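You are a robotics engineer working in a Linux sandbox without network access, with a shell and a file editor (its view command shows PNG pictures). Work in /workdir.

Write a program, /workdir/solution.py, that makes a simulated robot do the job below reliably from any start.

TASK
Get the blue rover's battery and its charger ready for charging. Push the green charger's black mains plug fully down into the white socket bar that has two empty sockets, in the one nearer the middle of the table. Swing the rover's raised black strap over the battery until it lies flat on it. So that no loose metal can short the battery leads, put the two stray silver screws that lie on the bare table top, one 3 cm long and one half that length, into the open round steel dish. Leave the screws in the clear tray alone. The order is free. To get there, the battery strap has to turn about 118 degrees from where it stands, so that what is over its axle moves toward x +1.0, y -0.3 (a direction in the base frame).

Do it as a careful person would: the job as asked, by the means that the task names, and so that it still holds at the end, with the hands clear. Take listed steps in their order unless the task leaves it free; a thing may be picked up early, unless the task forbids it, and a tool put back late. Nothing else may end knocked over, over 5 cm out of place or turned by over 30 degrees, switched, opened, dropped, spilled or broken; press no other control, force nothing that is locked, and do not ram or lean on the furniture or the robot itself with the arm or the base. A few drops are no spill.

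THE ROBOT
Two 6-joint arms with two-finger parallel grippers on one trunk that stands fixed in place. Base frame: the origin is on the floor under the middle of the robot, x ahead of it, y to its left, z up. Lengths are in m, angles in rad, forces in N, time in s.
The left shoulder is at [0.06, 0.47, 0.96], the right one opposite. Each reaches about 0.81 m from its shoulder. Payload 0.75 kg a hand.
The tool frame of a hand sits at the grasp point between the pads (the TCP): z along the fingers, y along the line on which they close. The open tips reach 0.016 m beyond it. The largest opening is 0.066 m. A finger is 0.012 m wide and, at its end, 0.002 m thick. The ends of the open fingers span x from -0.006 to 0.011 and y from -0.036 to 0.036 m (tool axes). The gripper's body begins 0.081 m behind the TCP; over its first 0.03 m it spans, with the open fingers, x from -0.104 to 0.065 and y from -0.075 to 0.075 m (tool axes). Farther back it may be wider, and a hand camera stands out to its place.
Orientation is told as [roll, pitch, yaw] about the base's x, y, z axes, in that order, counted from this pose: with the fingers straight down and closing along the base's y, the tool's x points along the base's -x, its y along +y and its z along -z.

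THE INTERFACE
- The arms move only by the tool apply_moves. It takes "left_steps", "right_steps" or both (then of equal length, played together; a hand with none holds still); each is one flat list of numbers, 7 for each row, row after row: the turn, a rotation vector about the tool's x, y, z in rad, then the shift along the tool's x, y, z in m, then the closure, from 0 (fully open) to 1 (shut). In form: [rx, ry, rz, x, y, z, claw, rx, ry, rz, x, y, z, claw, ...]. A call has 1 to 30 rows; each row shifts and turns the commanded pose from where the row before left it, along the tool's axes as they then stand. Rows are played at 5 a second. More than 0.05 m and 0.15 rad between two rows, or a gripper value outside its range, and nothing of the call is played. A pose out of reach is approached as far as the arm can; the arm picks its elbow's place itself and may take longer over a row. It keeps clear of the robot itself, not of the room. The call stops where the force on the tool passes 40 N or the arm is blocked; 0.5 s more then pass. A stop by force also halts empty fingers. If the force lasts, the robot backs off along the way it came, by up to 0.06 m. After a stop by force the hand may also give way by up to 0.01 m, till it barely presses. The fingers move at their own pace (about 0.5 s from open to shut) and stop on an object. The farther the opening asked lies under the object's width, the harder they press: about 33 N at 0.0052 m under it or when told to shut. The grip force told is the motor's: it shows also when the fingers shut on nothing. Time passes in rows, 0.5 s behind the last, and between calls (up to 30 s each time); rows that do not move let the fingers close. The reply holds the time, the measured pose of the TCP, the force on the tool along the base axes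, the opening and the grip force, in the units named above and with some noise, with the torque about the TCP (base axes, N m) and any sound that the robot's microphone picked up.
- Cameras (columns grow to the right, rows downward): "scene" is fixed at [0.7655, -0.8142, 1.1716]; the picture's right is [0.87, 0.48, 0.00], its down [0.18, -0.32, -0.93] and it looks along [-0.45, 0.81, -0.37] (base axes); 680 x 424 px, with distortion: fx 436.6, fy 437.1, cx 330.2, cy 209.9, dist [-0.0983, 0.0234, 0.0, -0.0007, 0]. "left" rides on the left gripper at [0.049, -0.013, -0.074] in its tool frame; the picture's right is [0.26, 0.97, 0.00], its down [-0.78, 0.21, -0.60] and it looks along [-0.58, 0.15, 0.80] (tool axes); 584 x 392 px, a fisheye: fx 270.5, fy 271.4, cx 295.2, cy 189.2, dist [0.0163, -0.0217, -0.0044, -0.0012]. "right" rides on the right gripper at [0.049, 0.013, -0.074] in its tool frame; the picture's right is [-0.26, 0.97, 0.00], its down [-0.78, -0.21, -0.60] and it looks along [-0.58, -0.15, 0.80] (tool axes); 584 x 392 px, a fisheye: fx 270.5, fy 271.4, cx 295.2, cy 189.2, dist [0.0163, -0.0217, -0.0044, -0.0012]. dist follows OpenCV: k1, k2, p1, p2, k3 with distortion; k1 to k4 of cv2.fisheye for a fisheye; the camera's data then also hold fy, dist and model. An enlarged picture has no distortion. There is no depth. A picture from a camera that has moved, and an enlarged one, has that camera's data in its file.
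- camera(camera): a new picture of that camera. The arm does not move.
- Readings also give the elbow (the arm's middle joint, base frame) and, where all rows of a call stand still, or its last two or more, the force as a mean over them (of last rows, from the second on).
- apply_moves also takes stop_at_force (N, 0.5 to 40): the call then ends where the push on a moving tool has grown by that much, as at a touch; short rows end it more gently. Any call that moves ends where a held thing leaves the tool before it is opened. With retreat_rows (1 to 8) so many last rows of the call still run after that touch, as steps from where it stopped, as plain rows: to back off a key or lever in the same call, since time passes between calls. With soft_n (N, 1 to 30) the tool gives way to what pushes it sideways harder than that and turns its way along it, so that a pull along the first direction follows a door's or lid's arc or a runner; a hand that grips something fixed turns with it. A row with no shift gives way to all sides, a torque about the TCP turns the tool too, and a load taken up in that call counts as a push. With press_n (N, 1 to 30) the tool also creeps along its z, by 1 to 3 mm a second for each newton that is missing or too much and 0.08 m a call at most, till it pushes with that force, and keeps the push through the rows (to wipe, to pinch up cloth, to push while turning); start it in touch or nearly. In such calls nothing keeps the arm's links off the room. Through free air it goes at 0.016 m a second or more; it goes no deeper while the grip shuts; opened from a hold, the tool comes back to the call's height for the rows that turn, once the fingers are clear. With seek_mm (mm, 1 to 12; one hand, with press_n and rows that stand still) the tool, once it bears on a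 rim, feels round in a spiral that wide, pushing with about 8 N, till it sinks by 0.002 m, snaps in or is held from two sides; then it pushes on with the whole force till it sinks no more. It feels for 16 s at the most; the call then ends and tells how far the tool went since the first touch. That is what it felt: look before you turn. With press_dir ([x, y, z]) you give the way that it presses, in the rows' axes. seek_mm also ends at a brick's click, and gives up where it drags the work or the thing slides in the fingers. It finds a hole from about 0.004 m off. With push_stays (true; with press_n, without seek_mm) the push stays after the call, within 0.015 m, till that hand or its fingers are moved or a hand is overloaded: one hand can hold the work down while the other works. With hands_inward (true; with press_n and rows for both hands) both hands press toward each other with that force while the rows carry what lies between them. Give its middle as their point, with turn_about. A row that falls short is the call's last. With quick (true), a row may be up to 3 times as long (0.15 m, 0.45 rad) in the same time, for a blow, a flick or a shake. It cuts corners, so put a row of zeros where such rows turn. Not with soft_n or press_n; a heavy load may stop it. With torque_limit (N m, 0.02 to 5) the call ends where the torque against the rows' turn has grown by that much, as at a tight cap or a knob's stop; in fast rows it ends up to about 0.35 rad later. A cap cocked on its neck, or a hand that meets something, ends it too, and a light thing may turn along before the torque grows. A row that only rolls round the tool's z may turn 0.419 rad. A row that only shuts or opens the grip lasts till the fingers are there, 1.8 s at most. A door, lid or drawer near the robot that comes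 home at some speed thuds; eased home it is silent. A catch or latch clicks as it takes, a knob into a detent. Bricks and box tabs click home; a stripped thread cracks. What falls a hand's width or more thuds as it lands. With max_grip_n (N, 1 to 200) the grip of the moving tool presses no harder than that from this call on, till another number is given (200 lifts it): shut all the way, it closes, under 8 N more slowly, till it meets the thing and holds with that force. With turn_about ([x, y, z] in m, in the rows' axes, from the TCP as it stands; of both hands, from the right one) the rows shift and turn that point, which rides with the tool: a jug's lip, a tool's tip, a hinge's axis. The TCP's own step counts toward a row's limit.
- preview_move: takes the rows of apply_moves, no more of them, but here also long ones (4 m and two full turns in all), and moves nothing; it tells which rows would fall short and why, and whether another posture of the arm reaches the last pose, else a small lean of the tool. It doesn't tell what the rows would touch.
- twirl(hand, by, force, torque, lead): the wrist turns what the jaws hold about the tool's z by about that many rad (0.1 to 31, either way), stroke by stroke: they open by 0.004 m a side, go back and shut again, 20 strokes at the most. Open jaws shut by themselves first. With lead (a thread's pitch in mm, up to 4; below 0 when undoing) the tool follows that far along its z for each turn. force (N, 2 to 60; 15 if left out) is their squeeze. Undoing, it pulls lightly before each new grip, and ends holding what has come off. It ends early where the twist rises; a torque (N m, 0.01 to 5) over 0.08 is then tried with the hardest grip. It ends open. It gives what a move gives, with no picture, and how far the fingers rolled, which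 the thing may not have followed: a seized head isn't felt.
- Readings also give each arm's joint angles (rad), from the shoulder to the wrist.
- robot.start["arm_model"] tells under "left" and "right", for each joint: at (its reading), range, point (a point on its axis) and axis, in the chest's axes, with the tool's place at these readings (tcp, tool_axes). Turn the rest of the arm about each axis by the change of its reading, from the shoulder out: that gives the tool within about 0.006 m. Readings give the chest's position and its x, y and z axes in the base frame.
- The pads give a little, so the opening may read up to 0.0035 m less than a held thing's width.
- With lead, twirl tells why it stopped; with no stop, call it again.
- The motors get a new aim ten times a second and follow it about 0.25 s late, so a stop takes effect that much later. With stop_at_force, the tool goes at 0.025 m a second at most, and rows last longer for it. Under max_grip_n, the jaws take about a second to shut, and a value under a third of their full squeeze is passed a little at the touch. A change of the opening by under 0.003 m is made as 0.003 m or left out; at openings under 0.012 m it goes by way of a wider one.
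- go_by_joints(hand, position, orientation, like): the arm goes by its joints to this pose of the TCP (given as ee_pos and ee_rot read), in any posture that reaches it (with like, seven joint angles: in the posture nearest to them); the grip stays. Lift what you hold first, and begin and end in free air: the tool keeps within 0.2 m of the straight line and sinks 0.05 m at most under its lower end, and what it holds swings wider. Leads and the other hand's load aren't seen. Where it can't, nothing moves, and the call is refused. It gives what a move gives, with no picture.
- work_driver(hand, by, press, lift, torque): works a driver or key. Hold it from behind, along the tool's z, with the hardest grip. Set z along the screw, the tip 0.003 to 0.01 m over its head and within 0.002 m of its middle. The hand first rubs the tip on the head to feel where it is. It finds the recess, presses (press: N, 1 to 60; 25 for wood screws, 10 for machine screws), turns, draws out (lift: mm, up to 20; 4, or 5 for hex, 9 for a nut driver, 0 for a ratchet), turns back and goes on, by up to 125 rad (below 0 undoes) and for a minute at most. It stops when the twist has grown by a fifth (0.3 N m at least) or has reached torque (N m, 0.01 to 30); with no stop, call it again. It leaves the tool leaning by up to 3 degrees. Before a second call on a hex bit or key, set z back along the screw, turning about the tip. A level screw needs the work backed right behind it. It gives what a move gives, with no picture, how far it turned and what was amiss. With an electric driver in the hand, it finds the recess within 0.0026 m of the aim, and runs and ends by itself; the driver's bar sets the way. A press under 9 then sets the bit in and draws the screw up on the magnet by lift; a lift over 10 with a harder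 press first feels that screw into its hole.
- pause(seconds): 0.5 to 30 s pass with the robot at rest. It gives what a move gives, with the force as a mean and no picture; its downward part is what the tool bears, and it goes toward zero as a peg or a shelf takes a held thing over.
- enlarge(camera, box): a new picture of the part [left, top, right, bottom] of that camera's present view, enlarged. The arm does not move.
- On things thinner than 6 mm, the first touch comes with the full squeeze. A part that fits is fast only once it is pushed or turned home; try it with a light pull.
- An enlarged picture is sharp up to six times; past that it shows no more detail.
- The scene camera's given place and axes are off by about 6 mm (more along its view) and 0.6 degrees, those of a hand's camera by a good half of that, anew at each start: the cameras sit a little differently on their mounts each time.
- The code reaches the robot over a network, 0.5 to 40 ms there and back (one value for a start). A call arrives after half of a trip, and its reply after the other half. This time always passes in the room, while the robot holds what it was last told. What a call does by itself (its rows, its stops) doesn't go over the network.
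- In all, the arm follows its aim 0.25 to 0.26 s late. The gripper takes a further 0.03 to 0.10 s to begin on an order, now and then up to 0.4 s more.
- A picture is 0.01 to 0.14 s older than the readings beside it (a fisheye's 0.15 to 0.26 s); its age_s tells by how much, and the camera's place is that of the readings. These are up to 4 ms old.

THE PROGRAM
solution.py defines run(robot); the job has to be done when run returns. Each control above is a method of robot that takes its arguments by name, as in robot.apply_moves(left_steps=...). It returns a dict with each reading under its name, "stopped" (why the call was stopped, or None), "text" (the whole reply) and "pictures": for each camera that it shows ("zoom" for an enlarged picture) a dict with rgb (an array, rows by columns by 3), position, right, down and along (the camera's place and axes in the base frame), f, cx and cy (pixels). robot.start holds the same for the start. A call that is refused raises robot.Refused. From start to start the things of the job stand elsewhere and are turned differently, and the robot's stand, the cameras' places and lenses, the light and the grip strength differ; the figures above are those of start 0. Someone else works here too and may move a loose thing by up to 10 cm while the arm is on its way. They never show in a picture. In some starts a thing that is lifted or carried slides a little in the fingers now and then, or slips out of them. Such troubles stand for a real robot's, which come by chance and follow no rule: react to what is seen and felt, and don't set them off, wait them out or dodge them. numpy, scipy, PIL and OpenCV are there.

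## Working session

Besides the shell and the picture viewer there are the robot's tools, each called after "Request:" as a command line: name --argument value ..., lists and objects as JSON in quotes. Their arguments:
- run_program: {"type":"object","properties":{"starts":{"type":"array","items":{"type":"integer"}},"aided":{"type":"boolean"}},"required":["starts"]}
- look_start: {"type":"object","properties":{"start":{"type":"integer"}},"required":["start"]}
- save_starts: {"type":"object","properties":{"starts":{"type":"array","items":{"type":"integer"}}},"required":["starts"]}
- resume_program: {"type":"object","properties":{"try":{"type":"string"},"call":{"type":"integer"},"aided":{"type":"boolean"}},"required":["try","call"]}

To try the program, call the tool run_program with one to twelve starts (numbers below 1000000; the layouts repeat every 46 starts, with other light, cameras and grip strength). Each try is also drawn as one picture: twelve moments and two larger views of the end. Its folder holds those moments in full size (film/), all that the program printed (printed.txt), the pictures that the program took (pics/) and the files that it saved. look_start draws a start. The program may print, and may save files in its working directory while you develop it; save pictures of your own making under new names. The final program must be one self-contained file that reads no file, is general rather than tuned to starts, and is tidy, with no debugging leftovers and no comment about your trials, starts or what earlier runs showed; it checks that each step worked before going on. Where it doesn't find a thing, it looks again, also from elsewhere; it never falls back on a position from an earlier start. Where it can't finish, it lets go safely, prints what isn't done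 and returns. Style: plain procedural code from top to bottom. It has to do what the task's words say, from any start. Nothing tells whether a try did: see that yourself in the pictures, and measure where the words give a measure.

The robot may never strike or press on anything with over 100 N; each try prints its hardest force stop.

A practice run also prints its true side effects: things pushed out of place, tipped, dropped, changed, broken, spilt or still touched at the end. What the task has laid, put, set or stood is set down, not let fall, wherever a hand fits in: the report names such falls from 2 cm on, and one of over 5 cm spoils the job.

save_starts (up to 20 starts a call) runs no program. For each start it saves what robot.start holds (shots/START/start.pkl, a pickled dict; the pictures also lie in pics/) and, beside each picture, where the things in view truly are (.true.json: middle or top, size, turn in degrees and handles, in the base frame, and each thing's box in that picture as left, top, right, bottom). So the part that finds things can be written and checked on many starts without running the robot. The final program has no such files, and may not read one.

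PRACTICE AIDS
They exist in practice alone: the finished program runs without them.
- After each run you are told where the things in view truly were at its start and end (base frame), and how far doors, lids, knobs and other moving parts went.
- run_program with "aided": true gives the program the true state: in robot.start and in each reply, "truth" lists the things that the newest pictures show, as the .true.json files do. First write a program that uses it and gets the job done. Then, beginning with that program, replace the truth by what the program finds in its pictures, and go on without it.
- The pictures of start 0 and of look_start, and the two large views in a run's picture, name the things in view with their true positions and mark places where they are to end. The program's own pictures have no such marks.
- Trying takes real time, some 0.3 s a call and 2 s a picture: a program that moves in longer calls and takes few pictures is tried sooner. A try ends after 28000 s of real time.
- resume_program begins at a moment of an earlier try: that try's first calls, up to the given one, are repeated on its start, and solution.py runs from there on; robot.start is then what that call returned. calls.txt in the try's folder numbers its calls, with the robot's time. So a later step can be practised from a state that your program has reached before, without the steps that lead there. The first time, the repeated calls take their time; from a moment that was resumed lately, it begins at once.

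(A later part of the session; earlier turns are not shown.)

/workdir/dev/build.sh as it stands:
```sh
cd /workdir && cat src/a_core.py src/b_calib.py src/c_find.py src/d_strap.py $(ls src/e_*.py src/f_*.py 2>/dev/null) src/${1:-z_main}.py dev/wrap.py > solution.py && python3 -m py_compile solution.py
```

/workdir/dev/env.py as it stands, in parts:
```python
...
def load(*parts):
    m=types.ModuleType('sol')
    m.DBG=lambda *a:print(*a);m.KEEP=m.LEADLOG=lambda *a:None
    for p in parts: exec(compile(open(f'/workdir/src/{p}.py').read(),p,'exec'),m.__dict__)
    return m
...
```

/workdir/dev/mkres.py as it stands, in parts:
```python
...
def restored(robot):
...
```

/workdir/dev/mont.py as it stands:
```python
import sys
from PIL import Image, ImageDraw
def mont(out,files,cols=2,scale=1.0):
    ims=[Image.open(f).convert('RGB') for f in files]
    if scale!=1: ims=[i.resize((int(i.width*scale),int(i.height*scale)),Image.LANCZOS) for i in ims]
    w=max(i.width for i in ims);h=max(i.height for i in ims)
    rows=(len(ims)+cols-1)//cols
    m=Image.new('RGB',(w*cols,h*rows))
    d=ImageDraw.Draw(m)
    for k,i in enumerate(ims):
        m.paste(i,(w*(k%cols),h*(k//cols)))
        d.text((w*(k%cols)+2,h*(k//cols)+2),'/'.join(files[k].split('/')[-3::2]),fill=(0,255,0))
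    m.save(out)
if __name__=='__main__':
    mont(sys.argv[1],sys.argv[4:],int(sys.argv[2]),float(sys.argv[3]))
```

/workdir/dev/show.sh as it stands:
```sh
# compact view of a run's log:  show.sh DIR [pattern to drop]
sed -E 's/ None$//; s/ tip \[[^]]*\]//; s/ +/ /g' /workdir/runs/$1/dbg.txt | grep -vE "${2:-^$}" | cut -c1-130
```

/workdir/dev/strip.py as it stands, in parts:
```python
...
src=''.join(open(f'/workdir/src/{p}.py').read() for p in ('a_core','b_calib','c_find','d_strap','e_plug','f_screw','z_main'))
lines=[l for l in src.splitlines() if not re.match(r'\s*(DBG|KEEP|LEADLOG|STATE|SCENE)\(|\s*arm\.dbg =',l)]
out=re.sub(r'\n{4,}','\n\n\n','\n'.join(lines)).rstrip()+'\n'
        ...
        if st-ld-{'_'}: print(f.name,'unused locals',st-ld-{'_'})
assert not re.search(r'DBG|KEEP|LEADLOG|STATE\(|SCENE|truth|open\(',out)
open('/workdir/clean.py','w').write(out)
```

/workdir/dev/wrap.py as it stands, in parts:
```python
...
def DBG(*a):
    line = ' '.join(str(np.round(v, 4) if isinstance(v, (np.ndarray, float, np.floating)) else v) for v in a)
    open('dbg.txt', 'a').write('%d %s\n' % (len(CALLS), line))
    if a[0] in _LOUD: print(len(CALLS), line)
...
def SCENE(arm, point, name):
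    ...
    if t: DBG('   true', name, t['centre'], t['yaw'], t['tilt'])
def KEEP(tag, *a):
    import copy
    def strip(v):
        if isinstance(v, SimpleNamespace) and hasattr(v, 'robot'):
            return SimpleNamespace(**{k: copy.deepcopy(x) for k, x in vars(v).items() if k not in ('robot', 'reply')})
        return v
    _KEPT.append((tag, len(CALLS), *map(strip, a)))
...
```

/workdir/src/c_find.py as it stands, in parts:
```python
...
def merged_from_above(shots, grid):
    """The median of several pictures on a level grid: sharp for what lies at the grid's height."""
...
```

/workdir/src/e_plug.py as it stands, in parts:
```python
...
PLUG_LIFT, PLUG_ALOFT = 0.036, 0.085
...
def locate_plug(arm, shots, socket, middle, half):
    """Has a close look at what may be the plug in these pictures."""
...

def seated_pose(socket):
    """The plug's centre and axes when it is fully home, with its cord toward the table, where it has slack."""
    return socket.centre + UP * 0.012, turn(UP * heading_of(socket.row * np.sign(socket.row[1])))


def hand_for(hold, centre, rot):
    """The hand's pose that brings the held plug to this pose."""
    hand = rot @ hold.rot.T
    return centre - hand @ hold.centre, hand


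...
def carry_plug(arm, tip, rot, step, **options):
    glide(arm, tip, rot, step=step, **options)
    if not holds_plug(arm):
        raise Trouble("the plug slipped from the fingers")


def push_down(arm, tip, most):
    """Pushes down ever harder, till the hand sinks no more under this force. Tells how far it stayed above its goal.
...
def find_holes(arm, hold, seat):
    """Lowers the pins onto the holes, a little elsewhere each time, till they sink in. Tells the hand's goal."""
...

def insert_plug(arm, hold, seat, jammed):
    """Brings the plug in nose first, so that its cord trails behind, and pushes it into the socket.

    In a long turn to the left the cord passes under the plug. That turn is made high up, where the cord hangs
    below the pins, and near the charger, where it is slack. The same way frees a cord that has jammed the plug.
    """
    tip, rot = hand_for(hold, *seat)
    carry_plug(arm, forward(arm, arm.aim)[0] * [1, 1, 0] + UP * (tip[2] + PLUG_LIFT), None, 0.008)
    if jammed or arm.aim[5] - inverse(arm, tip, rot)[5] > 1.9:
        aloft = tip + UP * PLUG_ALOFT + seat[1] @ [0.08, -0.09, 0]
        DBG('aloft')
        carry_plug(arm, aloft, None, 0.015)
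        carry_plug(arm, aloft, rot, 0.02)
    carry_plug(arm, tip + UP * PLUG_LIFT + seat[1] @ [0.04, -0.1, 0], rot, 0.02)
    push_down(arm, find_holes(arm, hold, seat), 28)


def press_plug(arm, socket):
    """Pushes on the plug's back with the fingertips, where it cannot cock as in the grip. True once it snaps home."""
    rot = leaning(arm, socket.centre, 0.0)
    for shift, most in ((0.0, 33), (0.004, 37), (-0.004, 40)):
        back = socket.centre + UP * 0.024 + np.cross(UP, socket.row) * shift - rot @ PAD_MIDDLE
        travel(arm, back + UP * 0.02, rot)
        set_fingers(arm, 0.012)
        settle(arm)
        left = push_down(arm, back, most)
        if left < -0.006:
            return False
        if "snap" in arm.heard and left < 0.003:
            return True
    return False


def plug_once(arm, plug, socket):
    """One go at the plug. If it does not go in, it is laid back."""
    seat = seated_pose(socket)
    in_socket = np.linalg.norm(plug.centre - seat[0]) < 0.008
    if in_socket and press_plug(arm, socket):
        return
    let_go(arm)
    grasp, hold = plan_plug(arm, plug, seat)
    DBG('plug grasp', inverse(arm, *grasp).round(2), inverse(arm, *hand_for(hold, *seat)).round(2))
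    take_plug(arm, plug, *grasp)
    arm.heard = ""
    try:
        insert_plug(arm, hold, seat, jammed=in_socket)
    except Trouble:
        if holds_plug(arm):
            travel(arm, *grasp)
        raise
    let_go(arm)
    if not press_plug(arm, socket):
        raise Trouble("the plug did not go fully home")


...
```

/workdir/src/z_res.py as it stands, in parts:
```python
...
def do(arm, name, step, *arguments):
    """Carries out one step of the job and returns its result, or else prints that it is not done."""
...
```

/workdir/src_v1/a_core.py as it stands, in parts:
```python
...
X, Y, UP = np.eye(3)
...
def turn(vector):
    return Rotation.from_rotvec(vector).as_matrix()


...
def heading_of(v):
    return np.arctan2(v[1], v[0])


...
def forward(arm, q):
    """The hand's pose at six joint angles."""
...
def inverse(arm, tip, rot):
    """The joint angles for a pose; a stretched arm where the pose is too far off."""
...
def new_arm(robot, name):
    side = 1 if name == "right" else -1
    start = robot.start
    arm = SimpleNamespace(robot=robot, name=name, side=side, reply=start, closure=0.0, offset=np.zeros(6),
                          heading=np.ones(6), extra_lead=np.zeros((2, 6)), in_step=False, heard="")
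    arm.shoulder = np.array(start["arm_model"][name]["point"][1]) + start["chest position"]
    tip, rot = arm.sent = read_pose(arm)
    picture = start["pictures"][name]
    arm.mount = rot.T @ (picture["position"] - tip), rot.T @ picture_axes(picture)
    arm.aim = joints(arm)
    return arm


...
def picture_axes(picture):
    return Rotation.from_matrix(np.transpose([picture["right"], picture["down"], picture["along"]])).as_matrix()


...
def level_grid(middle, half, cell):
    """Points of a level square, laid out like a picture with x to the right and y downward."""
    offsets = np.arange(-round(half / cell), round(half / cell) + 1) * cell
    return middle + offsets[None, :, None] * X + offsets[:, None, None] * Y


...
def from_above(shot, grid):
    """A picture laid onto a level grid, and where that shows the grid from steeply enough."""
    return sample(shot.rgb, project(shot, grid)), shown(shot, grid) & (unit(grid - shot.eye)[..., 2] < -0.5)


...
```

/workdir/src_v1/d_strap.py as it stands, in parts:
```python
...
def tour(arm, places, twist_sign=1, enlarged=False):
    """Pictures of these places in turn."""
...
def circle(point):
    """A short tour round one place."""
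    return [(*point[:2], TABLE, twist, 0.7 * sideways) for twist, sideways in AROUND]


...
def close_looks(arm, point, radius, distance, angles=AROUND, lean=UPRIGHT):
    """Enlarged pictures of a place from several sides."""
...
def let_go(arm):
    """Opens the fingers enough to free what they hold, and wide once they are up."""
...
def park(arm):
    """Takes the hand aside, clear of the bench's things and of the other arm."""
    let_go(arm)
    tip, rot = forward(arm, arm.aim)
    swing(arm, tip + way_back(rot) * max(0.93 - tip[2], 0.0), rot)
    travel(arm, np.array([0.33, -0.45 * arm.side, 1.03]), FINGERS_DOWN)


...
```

View /workdir/dev/a.png

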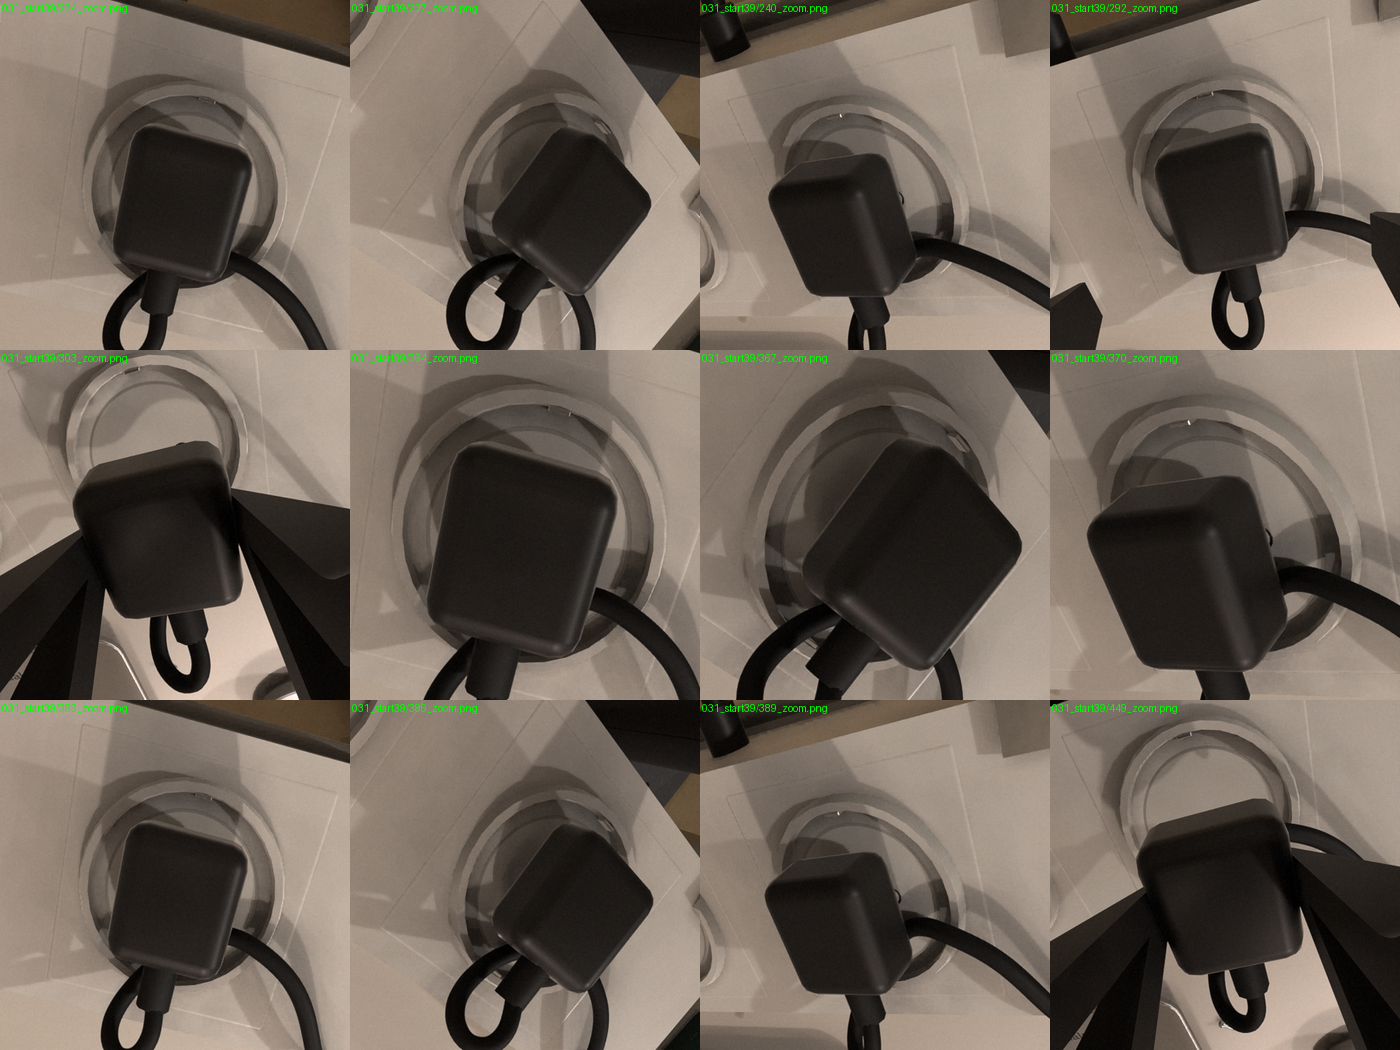

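```bash
cd /workdir && ls shots | sort -n | tr '\n' ' '; echo; python3 - <<'EOF'
import json,glob,re
for s in sorted(int(d.split('/')[-1]) for d in glob.glob('shots/*')):
    T={}
    for f in glob.glob(f'shots/{s}/**/*.true.json',recursive=True):
        d=json.load(open(f))
        for t in (d if isinstance(d,list) else d.get('things',d)):
            T[t['name']]=t
    p=T.get('battery charger plug'); so=T.get('socket'); ch=T.get('battery charger')
    g=lambda t:None if t is None else ([round(v,3) for v in t['centre'][:2]],t.get('yaw'))
    print(s,g(p),g(so),g(ch))
EOF
for r in runs/02[2-4]* runs/027* runs/030*; do echo -n "$r "; grep -h 'plug grasp' $r/dbg.txt | head -1; done
```

```text
0 1 2 3 4 5 6 7 8 9 10 11 12 13 14 15 16 17 18 19 20 21 22 23 24 25 26 27 28 29 
0 ([0.516, -0.228], -20.0) ([0.402, -0.31], 90.0) None
1 ([0.551, -0.242], -173.0) ([0.402, -0.31], 90.0) None
2 ([0.48, -0.255], 48.0) ([0.352, -0.26], 90.0) ([0.385, -0.035], 90.0)
3 ([0.48, -0.364], 118.0) ([0.352, -0.36], 90.0) None
4 ([0.48, -0.298], 52.0) ([0.352, -0.36], 90.0) None
5 ([0.5, -0.277], -136.0) ([0.352, -0.31], 90.0) None
6 ([0.506, -0.276], -4.0) ([0.352, -0.36], 90.0) None
7 ([0.459, -0.246], -2.0) ([0.352, -0.31], 90.0) None
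8 ([0.45, -0.195], 15.0) ([0.352, -0.21], 90.0) ([0.385, 0.015], 90.0)
9 ([0.464, -0.23], 104.0) ([0.352, -0.31], 90.0) None
10 ([0.492, -0.203], -101.0) ([0.352, -0.31], 90.0) None
11 ([0.474, -0.25], -39.0) ([0.352, -0.31], 90.0) None
12 ([0.526, -0.213], 85.0) ([0.402, -0.31], 90.0) None
13 ([0.568, -0.123], -100.0) ([0.352, -0.26], 90.0) None
14 ([0.54, -0.121], -128.0) ([0.352, -0.26], 90.0) None
15 ([0.524, -0.214], -167.0) ([0.402, -0.31], 90.0) None
16 ([0.47, -0.312], -164.0) ([0.352, -0.31], 90.0) ([0.385, -0.085], 90.0)
17 ([0.538, -0.242], -25.0) ([0.402, -0.31], 90.0) None
18 ([0.518, -0.148], 54.0) ([0.352, -0.31], 90.0) None
19 ([0.47, -0.26], 90.0) ([0.352, -0.31], 90.0) ([0.385, -0.085], 90.0)
20 ([0.565, -0.193], 84.0) ([0.352, -0.31], 90.0) None
21 ([0.478, -0.374], 88.0) ([0.352, -0.36], 90.0) None
22 ([0.474, -0.207], -7.0) ([0.352, -0.31], 90.0) None
23 ([0.491, -0.216], -157.0) ([0.352, -0.31], 90.0) ([0.385, -0.085], 90.0)
24 ([0.48, -0.238], 134.0) ([0.352, -0.31], 90.0) None
25 ([0.592, -0.36], 96.0) ([0.402, -0.36], 90.0) None
26 ([0.52, -0.21], 90.0) ([0.402, -0.26], 90.0) ([0.435, -0.035], 90.0)
27 ([0.469, -0.26], 90.0) ([0.352, -0.31], 90.0) None
28 ([0.481, -0.145], 180.0) ([0.352, -0.31], 90.0) None
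29 ([0.477, -0.159], -75.0) ([0.352, -0.26], 90.0) None
runs/022_start2 104 plug grasp [ 0.48  0.64  1.58 -0.01  0.89  1.21] [ 0.63  0.34  2.05 -0.    0.75  0.63]
runs/022_start28 104 plug grasp [ 0.78  1.06  0.8  -0.23  1.51 -0.76] [ 0.56  0.24  2.23 -0.09  0.59  0.61]
runs/022_start3 116 plug grasp [ 0.28  0.58  1.71 -0.06  0.85 -0.17] [0.36 0.25 2.21 0.   0.68 0.35]
runs/022_start4 114 plug grasp [ 0.4   0.6   1.66 -0.05  0.87  1.1 ] [0.36 0.22 2.25 0.   0.67 0.36]
runs/022_start6 105 plug grasp [ 0.39  0.72  1.43 -0.02  1.    2.06] [0.33 0.25 2.21 0.   0.69 0.34]
runs/022_start9 104 plug grasp [0.54 0.64 1.59 0.02 0.88 0.27] [0.51 0.28 2.15 0.   0.71 0.5 ]
runs/023_start11 103 plug grasp [ 0.49  0.68  1.5  -0.02  0.98 -0.4 ] [ 0.5   0.29  2.15  0.    0.71 -2.65]
runs/023_start13 116 plug grasp [ 0.69  1.01  0.89 -0.34  1.05 -2.13] [0.49 0.55 1.74 0.2  1.21 0.4 ]
runs/023_start14 113 plug grasp [ 0.61  1.04  0.81  0.05  1.23 -1.9 ] [0.61 0.34 2.04 0.   0.75 0.61]
runs/023_start16 104 plug grasp [ 0.34  0.58  1.7   0.01  0.84 -1.5 ] [0.46 0.29 2.13 0.   0.72 0.48]
runs/023_start17 105 plug grasp [ 0.44  0.87  1.14 -0.03  1.17  2.47] [0.42 0.4  1.95 0.   0.79 0.43]
runs/023_start19 103 plug grasp [0.46 0.63 1.61 0.02 0.9  0.45] [ 0.49  0.28  2.15 -0.    0.71  0.5 ]
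runs/024_start20 105 plug grasp [ 0.53  0.96  0.95 -0.06  1.15  0.64] [ 0.58  0.21  2.3  -0.24  0.47  0.78]
runs/024_start21 107 plug grasp [ 0.22  0.55  1.75 -0.01  0.83  0.26] [ 0.35  0.23  2.23 -0.    0.68  0.35]
runs/024_start22 108 plug grasp [ 0.58  0.74  1.39 -0.02  1.05  2.27] [ 0.51  0.29  2.14 -0.    0.71  0.5 ]
runs/024_start23 103 plug grasp [ 0.53  0.72  1.42 -0.02  0.98 -1.42] [0.48 0.28 2.15 0.   0.71 0.49]
runs/024_start25 104 plug grasp [0.21 0.85 1.18 0.01 1.07 0.08] [0.32 0.34 2.05 0.   0.75 0.31]
runs/024_start26 104 plug grasp [0.54 0.83 1.22 0.02 1.08 0.5 ] [0.59 0.44 1.88 0.   0.82 0.56]
runs/024_start27 103 plug grasp [ 0.48  0.59  1.68 -0.02  0.81  0.49] [0.5  0.27 2.16 0.   0.7  0.5 ]
runs/024_start29 115 plug grasp [0.61 0.8  1.26 0.02 1.08 0.36] [ 0.61  0.33  2.06  0.    0.75 -2.51]
runs/027_start30 122 plug grasp [ 0.4   0.56  1.75 -0.06  0.8   0.44] [0.36 0.23 2.24 0.   0.67 0.36]
runs/027_start37 115 plug grasp [ 0.14  0.76  1.34  0.02  1.07 -2.7 ] [0.33 0.24 2.22 0.   0.68 0.35]
runs/027_start39 107 plug grasp [ 0.44  0.69  1.48 -0.03  0.95  0.07] [ 0.51  0.26  2.18  0.    0.69 -2.63]
runs/030_start0 104 plug grasp [ 0.48  0.81  1.25 -0.02  1.1   2.42] [0.42 0.4  1.95 0.   0.79 0.43]
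runs/030_start24 106 plug grasp [ 0.52  0.68  1.5  -0.01  0.93 -0.26] [0.51 0.29 2.14 0.   0.71 0.49]
runs/030_start29 114 plug grasp [0.61 0.8  1.26 0.04 1.08 0.34] [ 0.61  0.33  2.07  0.    0.74 -2.51]
runs/030_start37 114 plug grasp [ 0.14  0.76  1.35  0.01  1.05 -2.69] [0.33 0.24 2.23 0.   0.68 0.35]
runs/030_start39 105 plug grasp [ 0.43  0.69  1.48 -0.01  0.94  0.05] [ 0.51  0.27  2.18  0.    0.7  -2.63]
```

```bash
cd /workdir/dev && cat env.py && cat > t45.py <<'EOF'
from env import *
import cv2
m=load('a_core','b_calib','c_find'); m.DBG=lambda *a:None
tiles=[]
for r in sys.argv[1:]:
    start,log,truth,kept,lead=pickle.load(open(f'/workdir/runs/{r}/calls.pkl','rb'))
    _,_,shots,arm,socket=[k for k in kept if k[0]=='tour'][0]
    grid=m.level_grid(np.array([0.47,-0.2,0.755]),0.17,0.001)
    im=m.merged_from_above(shots,grid)[::-1].copy()   # x right, y up
    im=np.uint8(255*(im/255)**0.7)
    pl=[k for k in kept if k[0]=='plug'][0][-1]
    cv2.putText(im,'%s yaw %.0f'%(r[4:],np.degrees(m.heading_of(pl.rot[:,0]))),(3,14),0,0.5,(255,0,0),1)
    tiles.append(im)
while len(tiles)%4: tiles.append(0*tiles[0])
cv2.imwrite('a.png',np.vstack([np.hstack(tiles[k:k+4]) for k in range(0,len(tiles),4)])[...,::-1])
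EOF
python3 t45.py 022_start6 024_start22 030_start0 023_start17 023_start11 030_start39 030_start29 023_start13 030_start37 023_start14 024_start23 023_start16
```

```text
import sys,pickle,time,glob,os,types
sys.path.insert(0,'/workdir/dev')
import numpy as np
np.set_printoptions(linewidth=200,suppress=True,precision=2)
def load(*parts):
    m=types.ModuleType('sol')
    m.DBG=lambda *a:print(*a);m.KEEP=m.LEADLOG=lambda *a:None
    for p in parts: exec(compile(open(f'/workdir/src/{p}.py').read(),p,'exec'),m.__dict__)
    return m
def fake(m,start,name):
    return m.new_arm(types.SimpleNamespace(start=start),name)
def gauge(m,T,sock):
    """maps true points into the arm's frame, by a yaw about the shoulder"""
    sh=T['right'].shoulder;t=np.array(T['truth']['socket']['centre'])
    R=m.turn(m.UP*(m.heading_of(sock-sh)-m.heading_of(t-sh)))
    return lambda p:sh+R@(np.array(p)-sh)
```

View /workdir/dev/a.png

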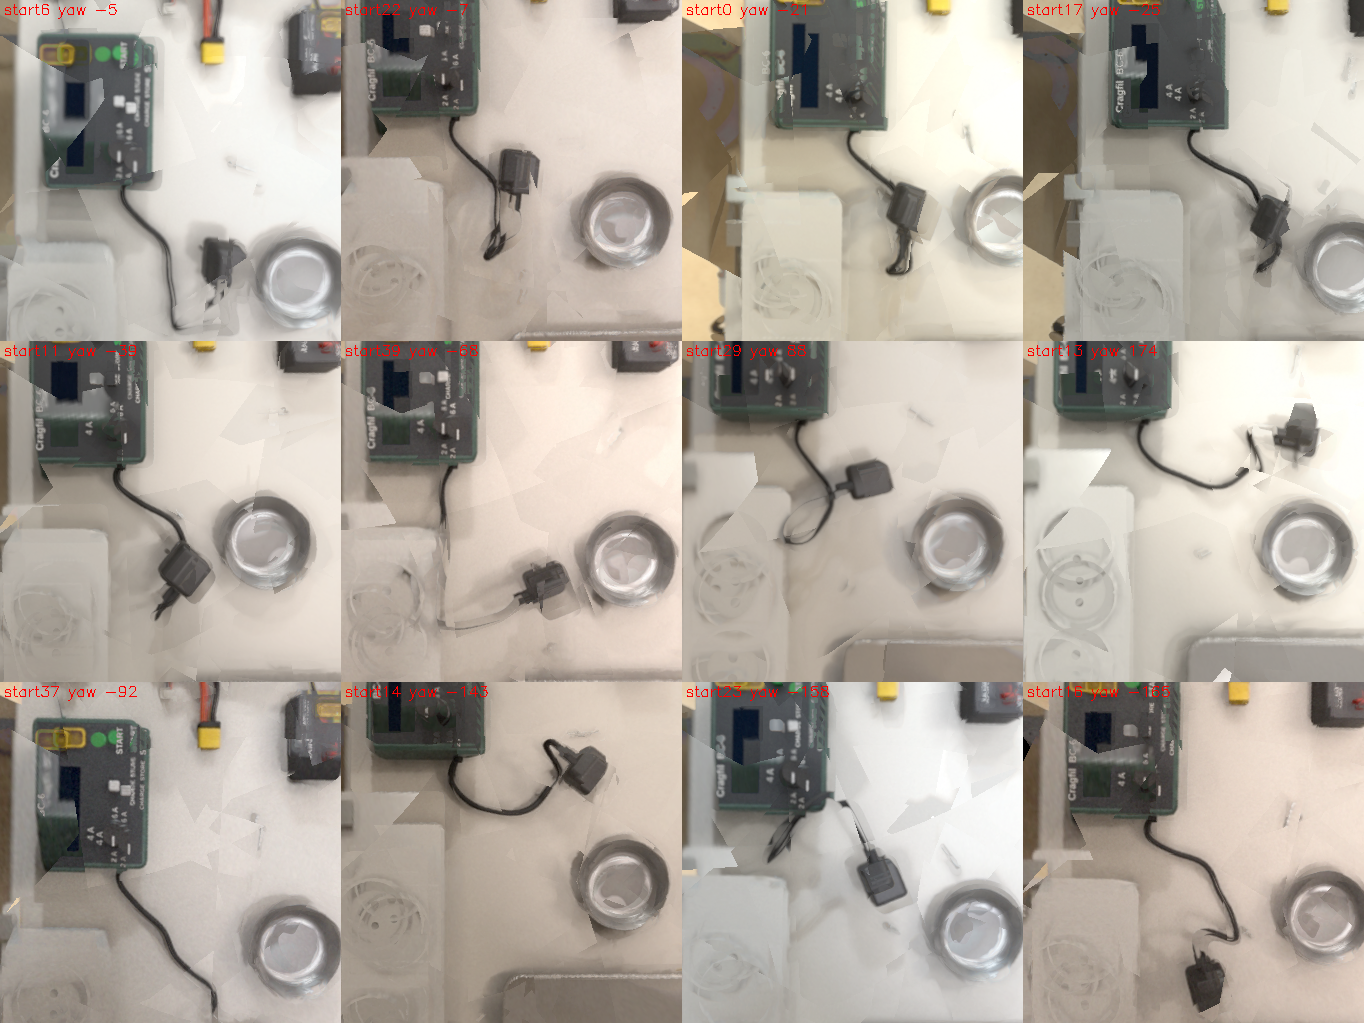

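```bash
cd /workdir/dev && cat > t46.py <<'EOF'
from env import *
import cv2
m=load('a_core','b_calib','c_find'); m.DBG=lambda *a:None
tiles=[]
for r in sys.argv[1:]:
    start,log,truth,kept,lead=pickle.load(open(f'/workdir/runs/{r}/calls.pkl','rb'))
    _,_,shots,arm,socket=[k for k in kept if k[0]=='tour'][0]
    shots=[k for k in kept if k[0]=='tiles'][0][2]
    grid=m.level_grid(np.array([*socket.centre[:2]+[0.05,0.04],0.785]),0.102,0.0006)
    s=max(shots,key=lambda s:m.from_above(s,grid)[1][70:270,40:260].mean())
    im=m.from_above(s,grid)[0][::-1].copy()
    im=np.uint8(255*(im/255)**0.7)
    cv2.putText(im,r[4:],(3,14),0,0.5,(255,0,0),1)
    tiles.append(im)
while len(tiles)%4: tiles.append(0*tiles[0])
cv2.imwrite('a.png',np.vstack([np.hstack(tiles[k:k+4]) for k in range(0,len(tiles),4)])[...,::-1])
print([ (j) for j in start['arm_model']['right']['range']])
EOF
python3 t46.py 022_start6 024_start22 030_start0 023_start17 023_start11 030_start39 030_start29 023_start13 030_start37 023_start14 022_start2 022_start4
```

```text
[[-3.05433, 3.05433], [-1.81514, 1.22173], [0.0, 0.0], [0.03491, 3.10669], [-3.05433, 3.05433], [-1.8326, 2.19911], [-3.05433, 3.05433]]
```

View /workdir/dev/a.png

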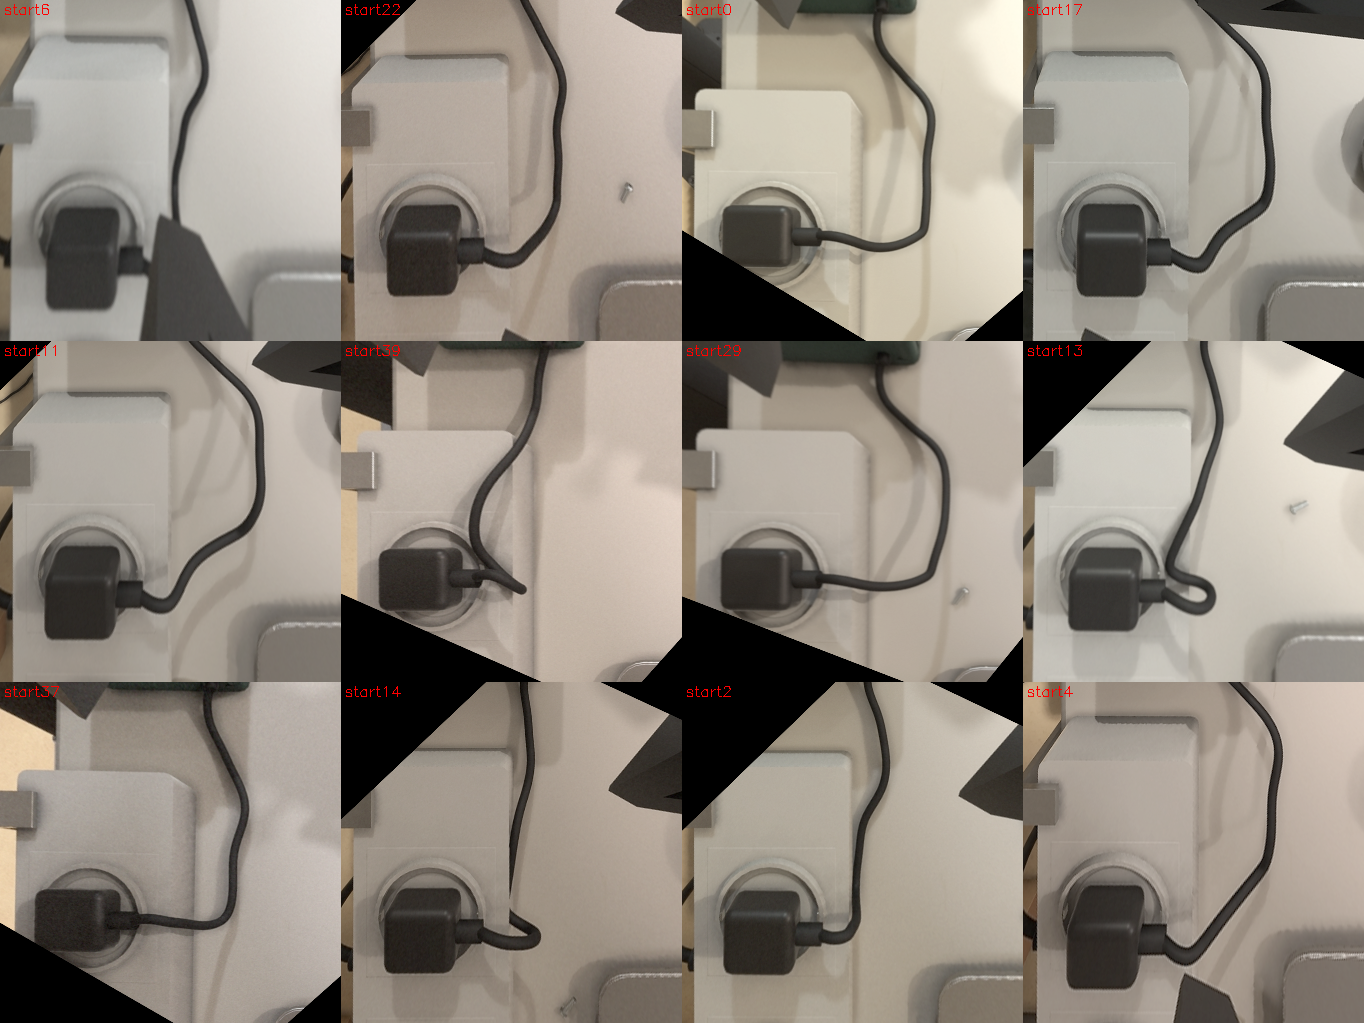

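```bash
cd /workdir && cp -r src src_v2a && python3 - <<'EOF'
p='src/e_plug.py'
s=open(p).read()
s=s.replace('''def seated_pose(socket):
    """The plug's centre and axes when it is fully home, with its cord toward the table, where it has slack."""
    return socket.centre + UP * 0.012, turn(UP * heading_of(socket.row * np.sign(socket.row[1])))
''','''def seated_pose(socket, cord=X):
    """The plug's centre and axes when it is fully home, with its cord about this way: at best toward the table."""
    return socket.centre + UP * 0.012, turn(UP * heading_of(socket.row * np.sign(np.cross(UP, cord) @ socket.row)))
''')
a=s.index('def insert_plug('); b=s.index('def press_plug(')
s=s[:a]+'''def insert_plug(arm, hold, seat, jammed):
    """Brings the plug in nose first, so that its cord trails behind, and pushes it into the socket.

    In a long turn to the left, or out of a jam, the cord passes under the plug. Such a turn is made high up, where
    the cord hangs below the pins, and near the charger, where it is slack.
    """
    tip, rot = hand_for(hold, *seat)
    carry_plug(arm, forward(arm, arm.aim)[0] * [1, 1, 0] + UP * (tip[2] + PLUG_LIFT), None, 0.008)
    if jammed or arm.aim[5] - inverse(arm, tip, rot)[5] > 1.9:
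        aloft = tip + [0.09, 0.08, PLUG_ALOFT]
        DBG('aloft')
        carry_plug(arm, aloft, None, 0.015)
        carry_plug(arm, aloft, rot, 0.02)
        SNAP(arm, tip + [0.04, 0.04, 0.02])
    behind = [0.1, 0.04, PLUG_LIFT] if seat[1][0, 1] < 0 else [-0.02, 0.04, PLUG_LIFT + 0.02]
    carry_plug(arm, tip + behind, rot, 0.02)
    SNAP(arm, tip + [0.04, 0.04, 0.02])
    push_down(arm, find_holes(arm, hold, seat), 28)
    SNAP(arm, tip + [0.04, 0.04, 0.02])


'''+s[b:]
s=s.replace('''    """One go at the plug. If it does not go in, it is laid back."""
    seat = seated_pose(socket)
    in_socket = np.linalg.norm(plug.centre - seat[0]) < 0.008
    if in_socket and press_plug(arm, socket):
        return
    let_go(arm)
''','''    """One go at the plug. If it does not go in, it is laid back.

    A plug that sticks part of the way in may have its cord curled under it. Half a turn takes the curl out.
    """
    in_socket = np.linalg.norm(plug.centre - seated_pose(socket)[0]) < 0.008
    if in_socket and press_plug(arm, socket):
        return
    let_go(arm)
    seat = seated_pose(socket, plug.rot[:, 1] if in_socket else X)
''')
open(p,'w').write(s)
p='dev/wrap.py'
s=open(p).read()
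if 'def SNAP' not in s:
    s=s.replace('def KEEP(','''def SNAP(arm, point):
    p = arm.robot.start['pictures']['scene']
    l = (point - p['position']) @ picture_axes(p)
    u, v = l[:2] / l[2] * p['f'] + [p['cx'], p['cy']]
    v = min(v, 424 - 76)
    arm.robot.enlarge(camera='scene', box=[int(u - 105), int(v - 75), int(u + 105), int(v + 75)])
def KEEP(''')
    open(p,'w').write(s)
p='dev/strip.py'
s=open(p).read()
s=s.replace('STATE|SCENE)','STATE|SCENE|SNAP)').replace('|SCENE|truth','|SCENE|SNAP|truth')
open(p,'w').write(s)
EOF
cat > dev/body.py <<'EOF'

def run(robot):
    arm, socket = restored(robot)
    let_go(arm)
    shots = tour(arm, circle(socket.centre))
    plug = locate_plug(arm, shots, socket, socket.centre, 0.15)
    do(arm, "plug", plug_once, plug, socket)
    let_go(arm)
    close_looks(arm, socket.centre + UP * 0.01, 0.07, 0.2)
    park(arm)
EOF
python3 dev/mkres.py 027_start39 dev/body.py && echo ok
```

```text
ok
```

Request:
resume_program --try "027_start39" --call 183 --aided true

```text
start 39: the program ran to its end; ended at 468 s after 130 calls; force stops 1, the hardest at 43 N; side effects: none; picture: runs/032_start39/film.png
truly, at the start (base frame, m): battery charger plug middle [0.505, -0.269, 0.761], turned -68.0 degrees; socket middle [0.352, -0.31, 0.768], turned 90.0 degrees; battery strap middle [0.472, 0.259, 0.88], turned to 120.0 degrees (shut -3.0, open 170.0); long screw middle [0.574, -0.111, 0.742], turned -131.0 degrees; steel parts dish middle [0.59, -0.25, 0.752], turned 90.0 degrees; short screw middle [0.518, -0.348, 0.742], turned 36.0 degrees; balance wire middle [0.45, 0.121, 0.798]; balance wire middle [0.453, 0.119, 0.799]; balance wire middle [0.456, 0.118, 0.798]; balance wire middle [0.458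, 0.118, 0.798]; battery power lead middle [0.484, 0.092, 0.799]; start button middle [0.407, -0.038, 0.788], slid to -0.0 (shut 0.0, open 0.002); battery return lead middle [0.495, 0.09, 0.796]; balance board middle [0.34, 0.055, 0.744], turned 90.0 degrees; balance board lead middle [0.344, 0.011, 0.746]; charger mode switch middle [0.407, -0.08, 0.789], slid to 0.0 (shut 0.0, open 0.01)
truly, at the end (base frame, m): battery charger plug middle [0.352, -0.31, 0.781], turned -90.0 degrees; socket middle [0.352, -0.31, 0.768], turned 90.0 degrees; battery strap middle [0.519, 0.245, 0.852], turned to -0.4 degrees (shut -3.0, open 170.0); long screw middle [0.574, -0.111, 0.742], turned -131.0 degrees; steel parts dish middle [0.59, -0.25, 0.752], turned 90.0 degrees; short screw middle [0.518, -0.348, 0.742], turned 36.0 degrees; slotted wall panel middle [0.408, 0.331, 0.849], turned 76.0 degrees; battery charger cord middle [0.355, -0.243, 0.784]; rover battery middle [0.518, 0.266, 0.839], turned 76.0 degrees; drive wheel middle [0.395, 0.255, 0.778], turned to 0.0 degrees (shut 0.0, open 360.0); rover chassis middle [0.56, 0.396, 0.805], turned 76.0 degrees; organiser lid middle [0.525, 0.623, 0.818], turned to 91.0 degrees (shut 0.0, open 92.0); controller module middle [0.595, 0.338, 0.849], turned 76.0 degrees; terminal block middle [0.462, 0.619, 0.75], turned 1.0 degrees; timber stand middle [0.524, 0.28, 0.776], turned 76.0 degrees; kitchen scale middle [0.57, -0.455, 0.749], turned 90.0 degrees
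truly, parts that move: battery strap turns from -3 (shut) to 170 (open) degrees: 120 at the start, -0.4 to 120 on the way, -0.4 at the end; start button slides from 0 (shut) to 2 (open) mm: -0 at the start, -0 to -0 on the way, -0 at the end; charger mode switch slides from 0 (shut) to 10 (open) mm: 0 at the start, 0 to 0 on the way, 0 at the end; charge current dial turns from 0 (shut) to 180 (open) degrees: 0 at the start, 0 to 0 on the way, 0 at the end; kitchen scale tare button slides from 0 (shut) to 2 (open) mm: -0 at the start, -0 to -0 on the way, -0 at the end; drive wheel turns from 0 (shut) to 360 (open) degrees: 0 at the start, 0 to 0 on the way, 0 at the end; main switch slides from 0 (shut) to 10 (open) mm: 0 at the start, 0 to 0 on the way, 0 at the end; organiser lid turns from 0 (shut) to 92 (open) degrees: 91 at the start, 91 to 91 on the way, 91 at the end
```

```bash
cd /workdir && sh dev/show.sh 032_start39 | awk '$1>=58' | head -50; F=$(ls runs/032_start39/pics/*zoom.png | sort -t/ -k4 -n | tail -8); echo $F; python3 dev/mont.py dev/a.png 4 0.55 $F
```

```text
58 push 4.2 err [3. 1.8 9.2] F [1.8, -1.1, 24.6] w 0.0118
59 push 3.4 err [3.4 2. 9.9] F [1.9, -0.7, 29.1] w 0.0118
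60 push 3.1 err [ 3.6 2.1 11.1] F [-4.8, -2.5, 35.1] w 0.0118
61 push 2.9 err [ 4.3 2.4 12.4] F [0.4, -2.2, 36.2] w 0.0118
62 push 3.0 err [ 4.9 2.1 14. ] F [-2.9, -2.5, 39.4] w 0.0118
63 stop stopped in row 1 (right hand): the force on the tool passed its limit at 43 N (the readings are from after the
63 push 2.7 err [0. 0. 0.] F [-3.5, -1.9, 5.6] w 0.0118 stopped in row 1 (right hand): the force on the tool passed its limit at 4
67 plug grasp [ 0.48 0.23 2.21 0.07 0.68 -2.73] [ 0.5 0.27 2.17 -0. 0.7 0.5 ]
71 refit [-0.7 -0.7 2.2] [-0.1 0.1 -0.8] 0.8
76 aloft
85 refit [ 0.1 1.6 -3.1] [-1. 0. 0.1] 0.7
91 above err [-0.9 -0.6 0.2] F [-8.6, -3.5, 2.4] w 0.0352
92 in 10.5 err [ 0.2 -0.6 1.5] F [1.0, 1.1, 13.5] w 0.0352
93 push 3.7 err [1.5 0.4 5.7] F [0.3, -0.4, 19.6] w 0.0352
94 push 3.0 err [1.9 0.1 6.5] F [0.0, -1.0, 22.5] w 0.0352
95 push 2.6 err [2.2 0.3 7.6] F [2.5, 0.1, 22.7] w 0.0352
96 push 2.2 err [2.7 0.6 8.7] F [2.4, 0.6, 25.5] w 0.0352
97 push 0.5 err [3.1 0.7 8.5] F [1.0, 1.2, 22.8] w 0.0352
98 push -0.9 snap err [3.5 0.9 8.6] F [2.1, 0.3, 22.7] w 0.0352
99 push -1.4 snap err [4.1 1.1 9.6] F [1.0, -1.4, 26.4] w 0.0352
100 push -1.9 snap err [ 4.5 1.5 10.6] F [0.0, -2.4, 28.6] w 0.0352
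110 push -0.1 snap err [0.4 0.8 1.9] F [4.0, 0.3, 17.4] w 0.0118
111 push -0.6 snap err [0.9 1. 2.9] F [3.3, 1.1, 19.0] w 0.0118
112 push -1.0 snap err [1.4 1.4 4. ] F [2.0, -0.9, 20.4] w 0.0118
113 push -1.4 snap err [1.3 1.5 5.1] F [1.6, 2.8, 20.2] w 0.0118
114 push -1.8 snap err [1.7 2. 6.2] F [2.8, 0.7, 27.6] w 0.0122
115 push -1.8 snap err [2.2 2.2 7.7] F [2.6, -0.4, 27.8] w 0.0122
116 push -1.9 snap err [2.6 2.4 9.1] F [-1.2, -0.7, 34.2] w 0.0122
runs/032_start39/pics/293_zoom.png runs/032_start39/pics/303_zoom.png runs/032_start39/pics/305_zoom.png runs/032_start39/pics/308_zoom.png runs/032_start39/pics/326_zoom.png runs/032_start39/pics/347_zoom.png runs/032_start39/pics/350_zoom.png runs/032_start39/pics/353_zoom.png
```

View /workdir/dev/a.png

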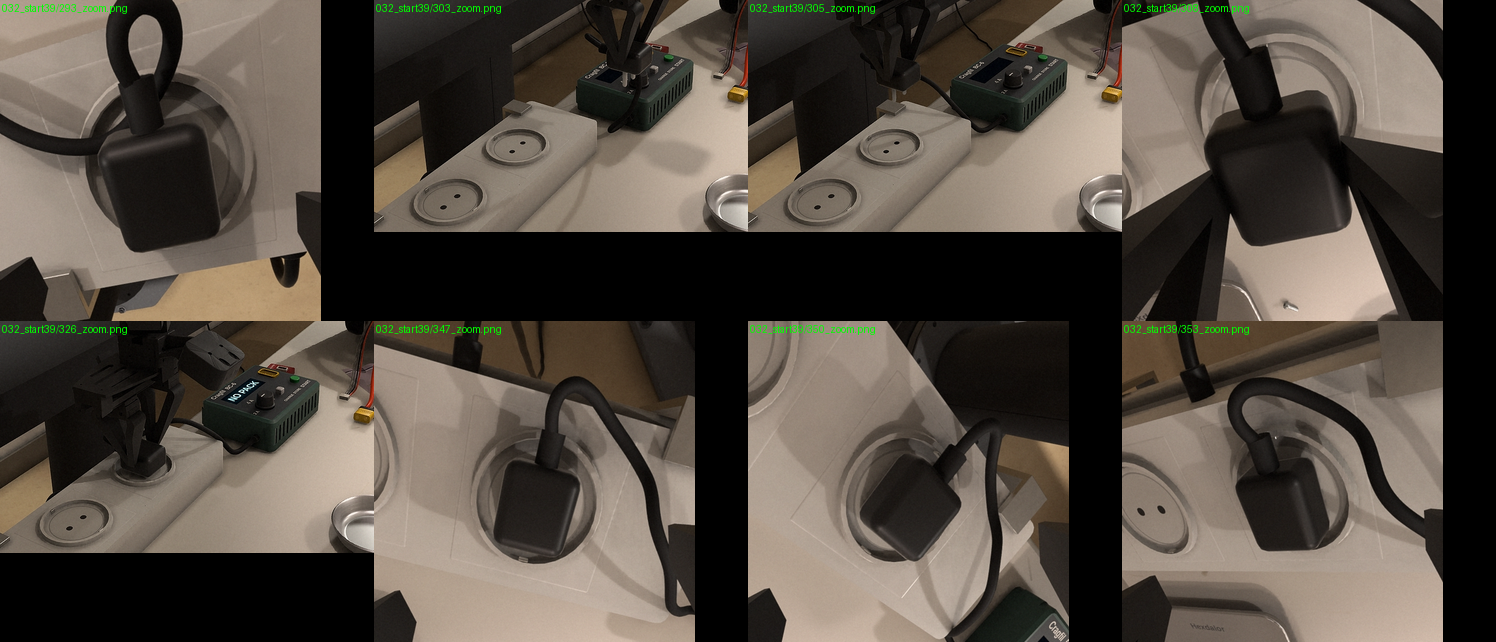

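```bash
cd /workdir && python3 - <<'EOF'
p='src/e_plug.py'
s=open(p).read()
a=s.index('def insert_plug('); b=s.index('def press_plug(')
s=s[:a]+'''def insert_plug(arm, hold, seat, jammed):
    """Brings the plug in nose first, so that its cord trails behind, and pushes it into the socket.

    Where the plug has to pass over its cord, it does so high up, where the cord hangs below the pins, and near the
    charger, where the cord is slack.
    """
    tip, rot = hand_for(hold, *seat)
    reversed_seat = seat[1][0, 1] > 0
    carry_plug(arm, forward(arm, arm.aim)[0] * [1, 1, 0] + UP * (tip[2] + PLUG_LIFT), None, 0.008)
    if jammed or reversed_seat or arm.aim[5] - inverse(arm, tip, rot)[5] > 1.9:
        DBG('aloft')
        carry_plug(arm, tip + [0.09, 0.08, PLUG_ALOFT], None, 0.015)
        carry_plug(arm, tip + [0.09, 0.08, PLUG_ALOFT], rot, 0.02)
        SNAP(arm, tip + [0.04, 0.04, 0.02])
    carry_plug(arm, tip + ([-0.02, 0.04, PLUG_LIFT + 0.02] if reversed_seat else [0.1, 0.04, PLUG_LIFT]), rot, 0.02)
    SNAP(arm, tip + [0.04, 0.04, 0.02])
    push_down(arm, find_holes(arm, hold, seat), 28)
    SNAP(arm, tip + [0.04, 0.04, 0.02])


'''+s[b:]
s=s.replace('''    A plug that sticks part of the way in may have its cord curled under it. Half a turn takes the curl out.
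    """
''','''    It fits either way round. Nearly half a turn to the left would curl the cord under it, so that turn is spared.
    A plug that sticks part of the way in is drawn out and given half a turn, which takes such a curl out.
    """
''')
s=s.replace('''    seat = seated_pose(socket, plug.rot[:, 1] if in_socket else X)
''','''    cord = -X if -1.6 < heading_of(plug.rot[:, 0]) < -0.9 else X
    seat = seated_pose(socket, plug.rot[:, 1] if in_socket else cord)
''')
open(p,'w').write(s)
EOF
sh dev/build.sh
```

```text
(no output)
```

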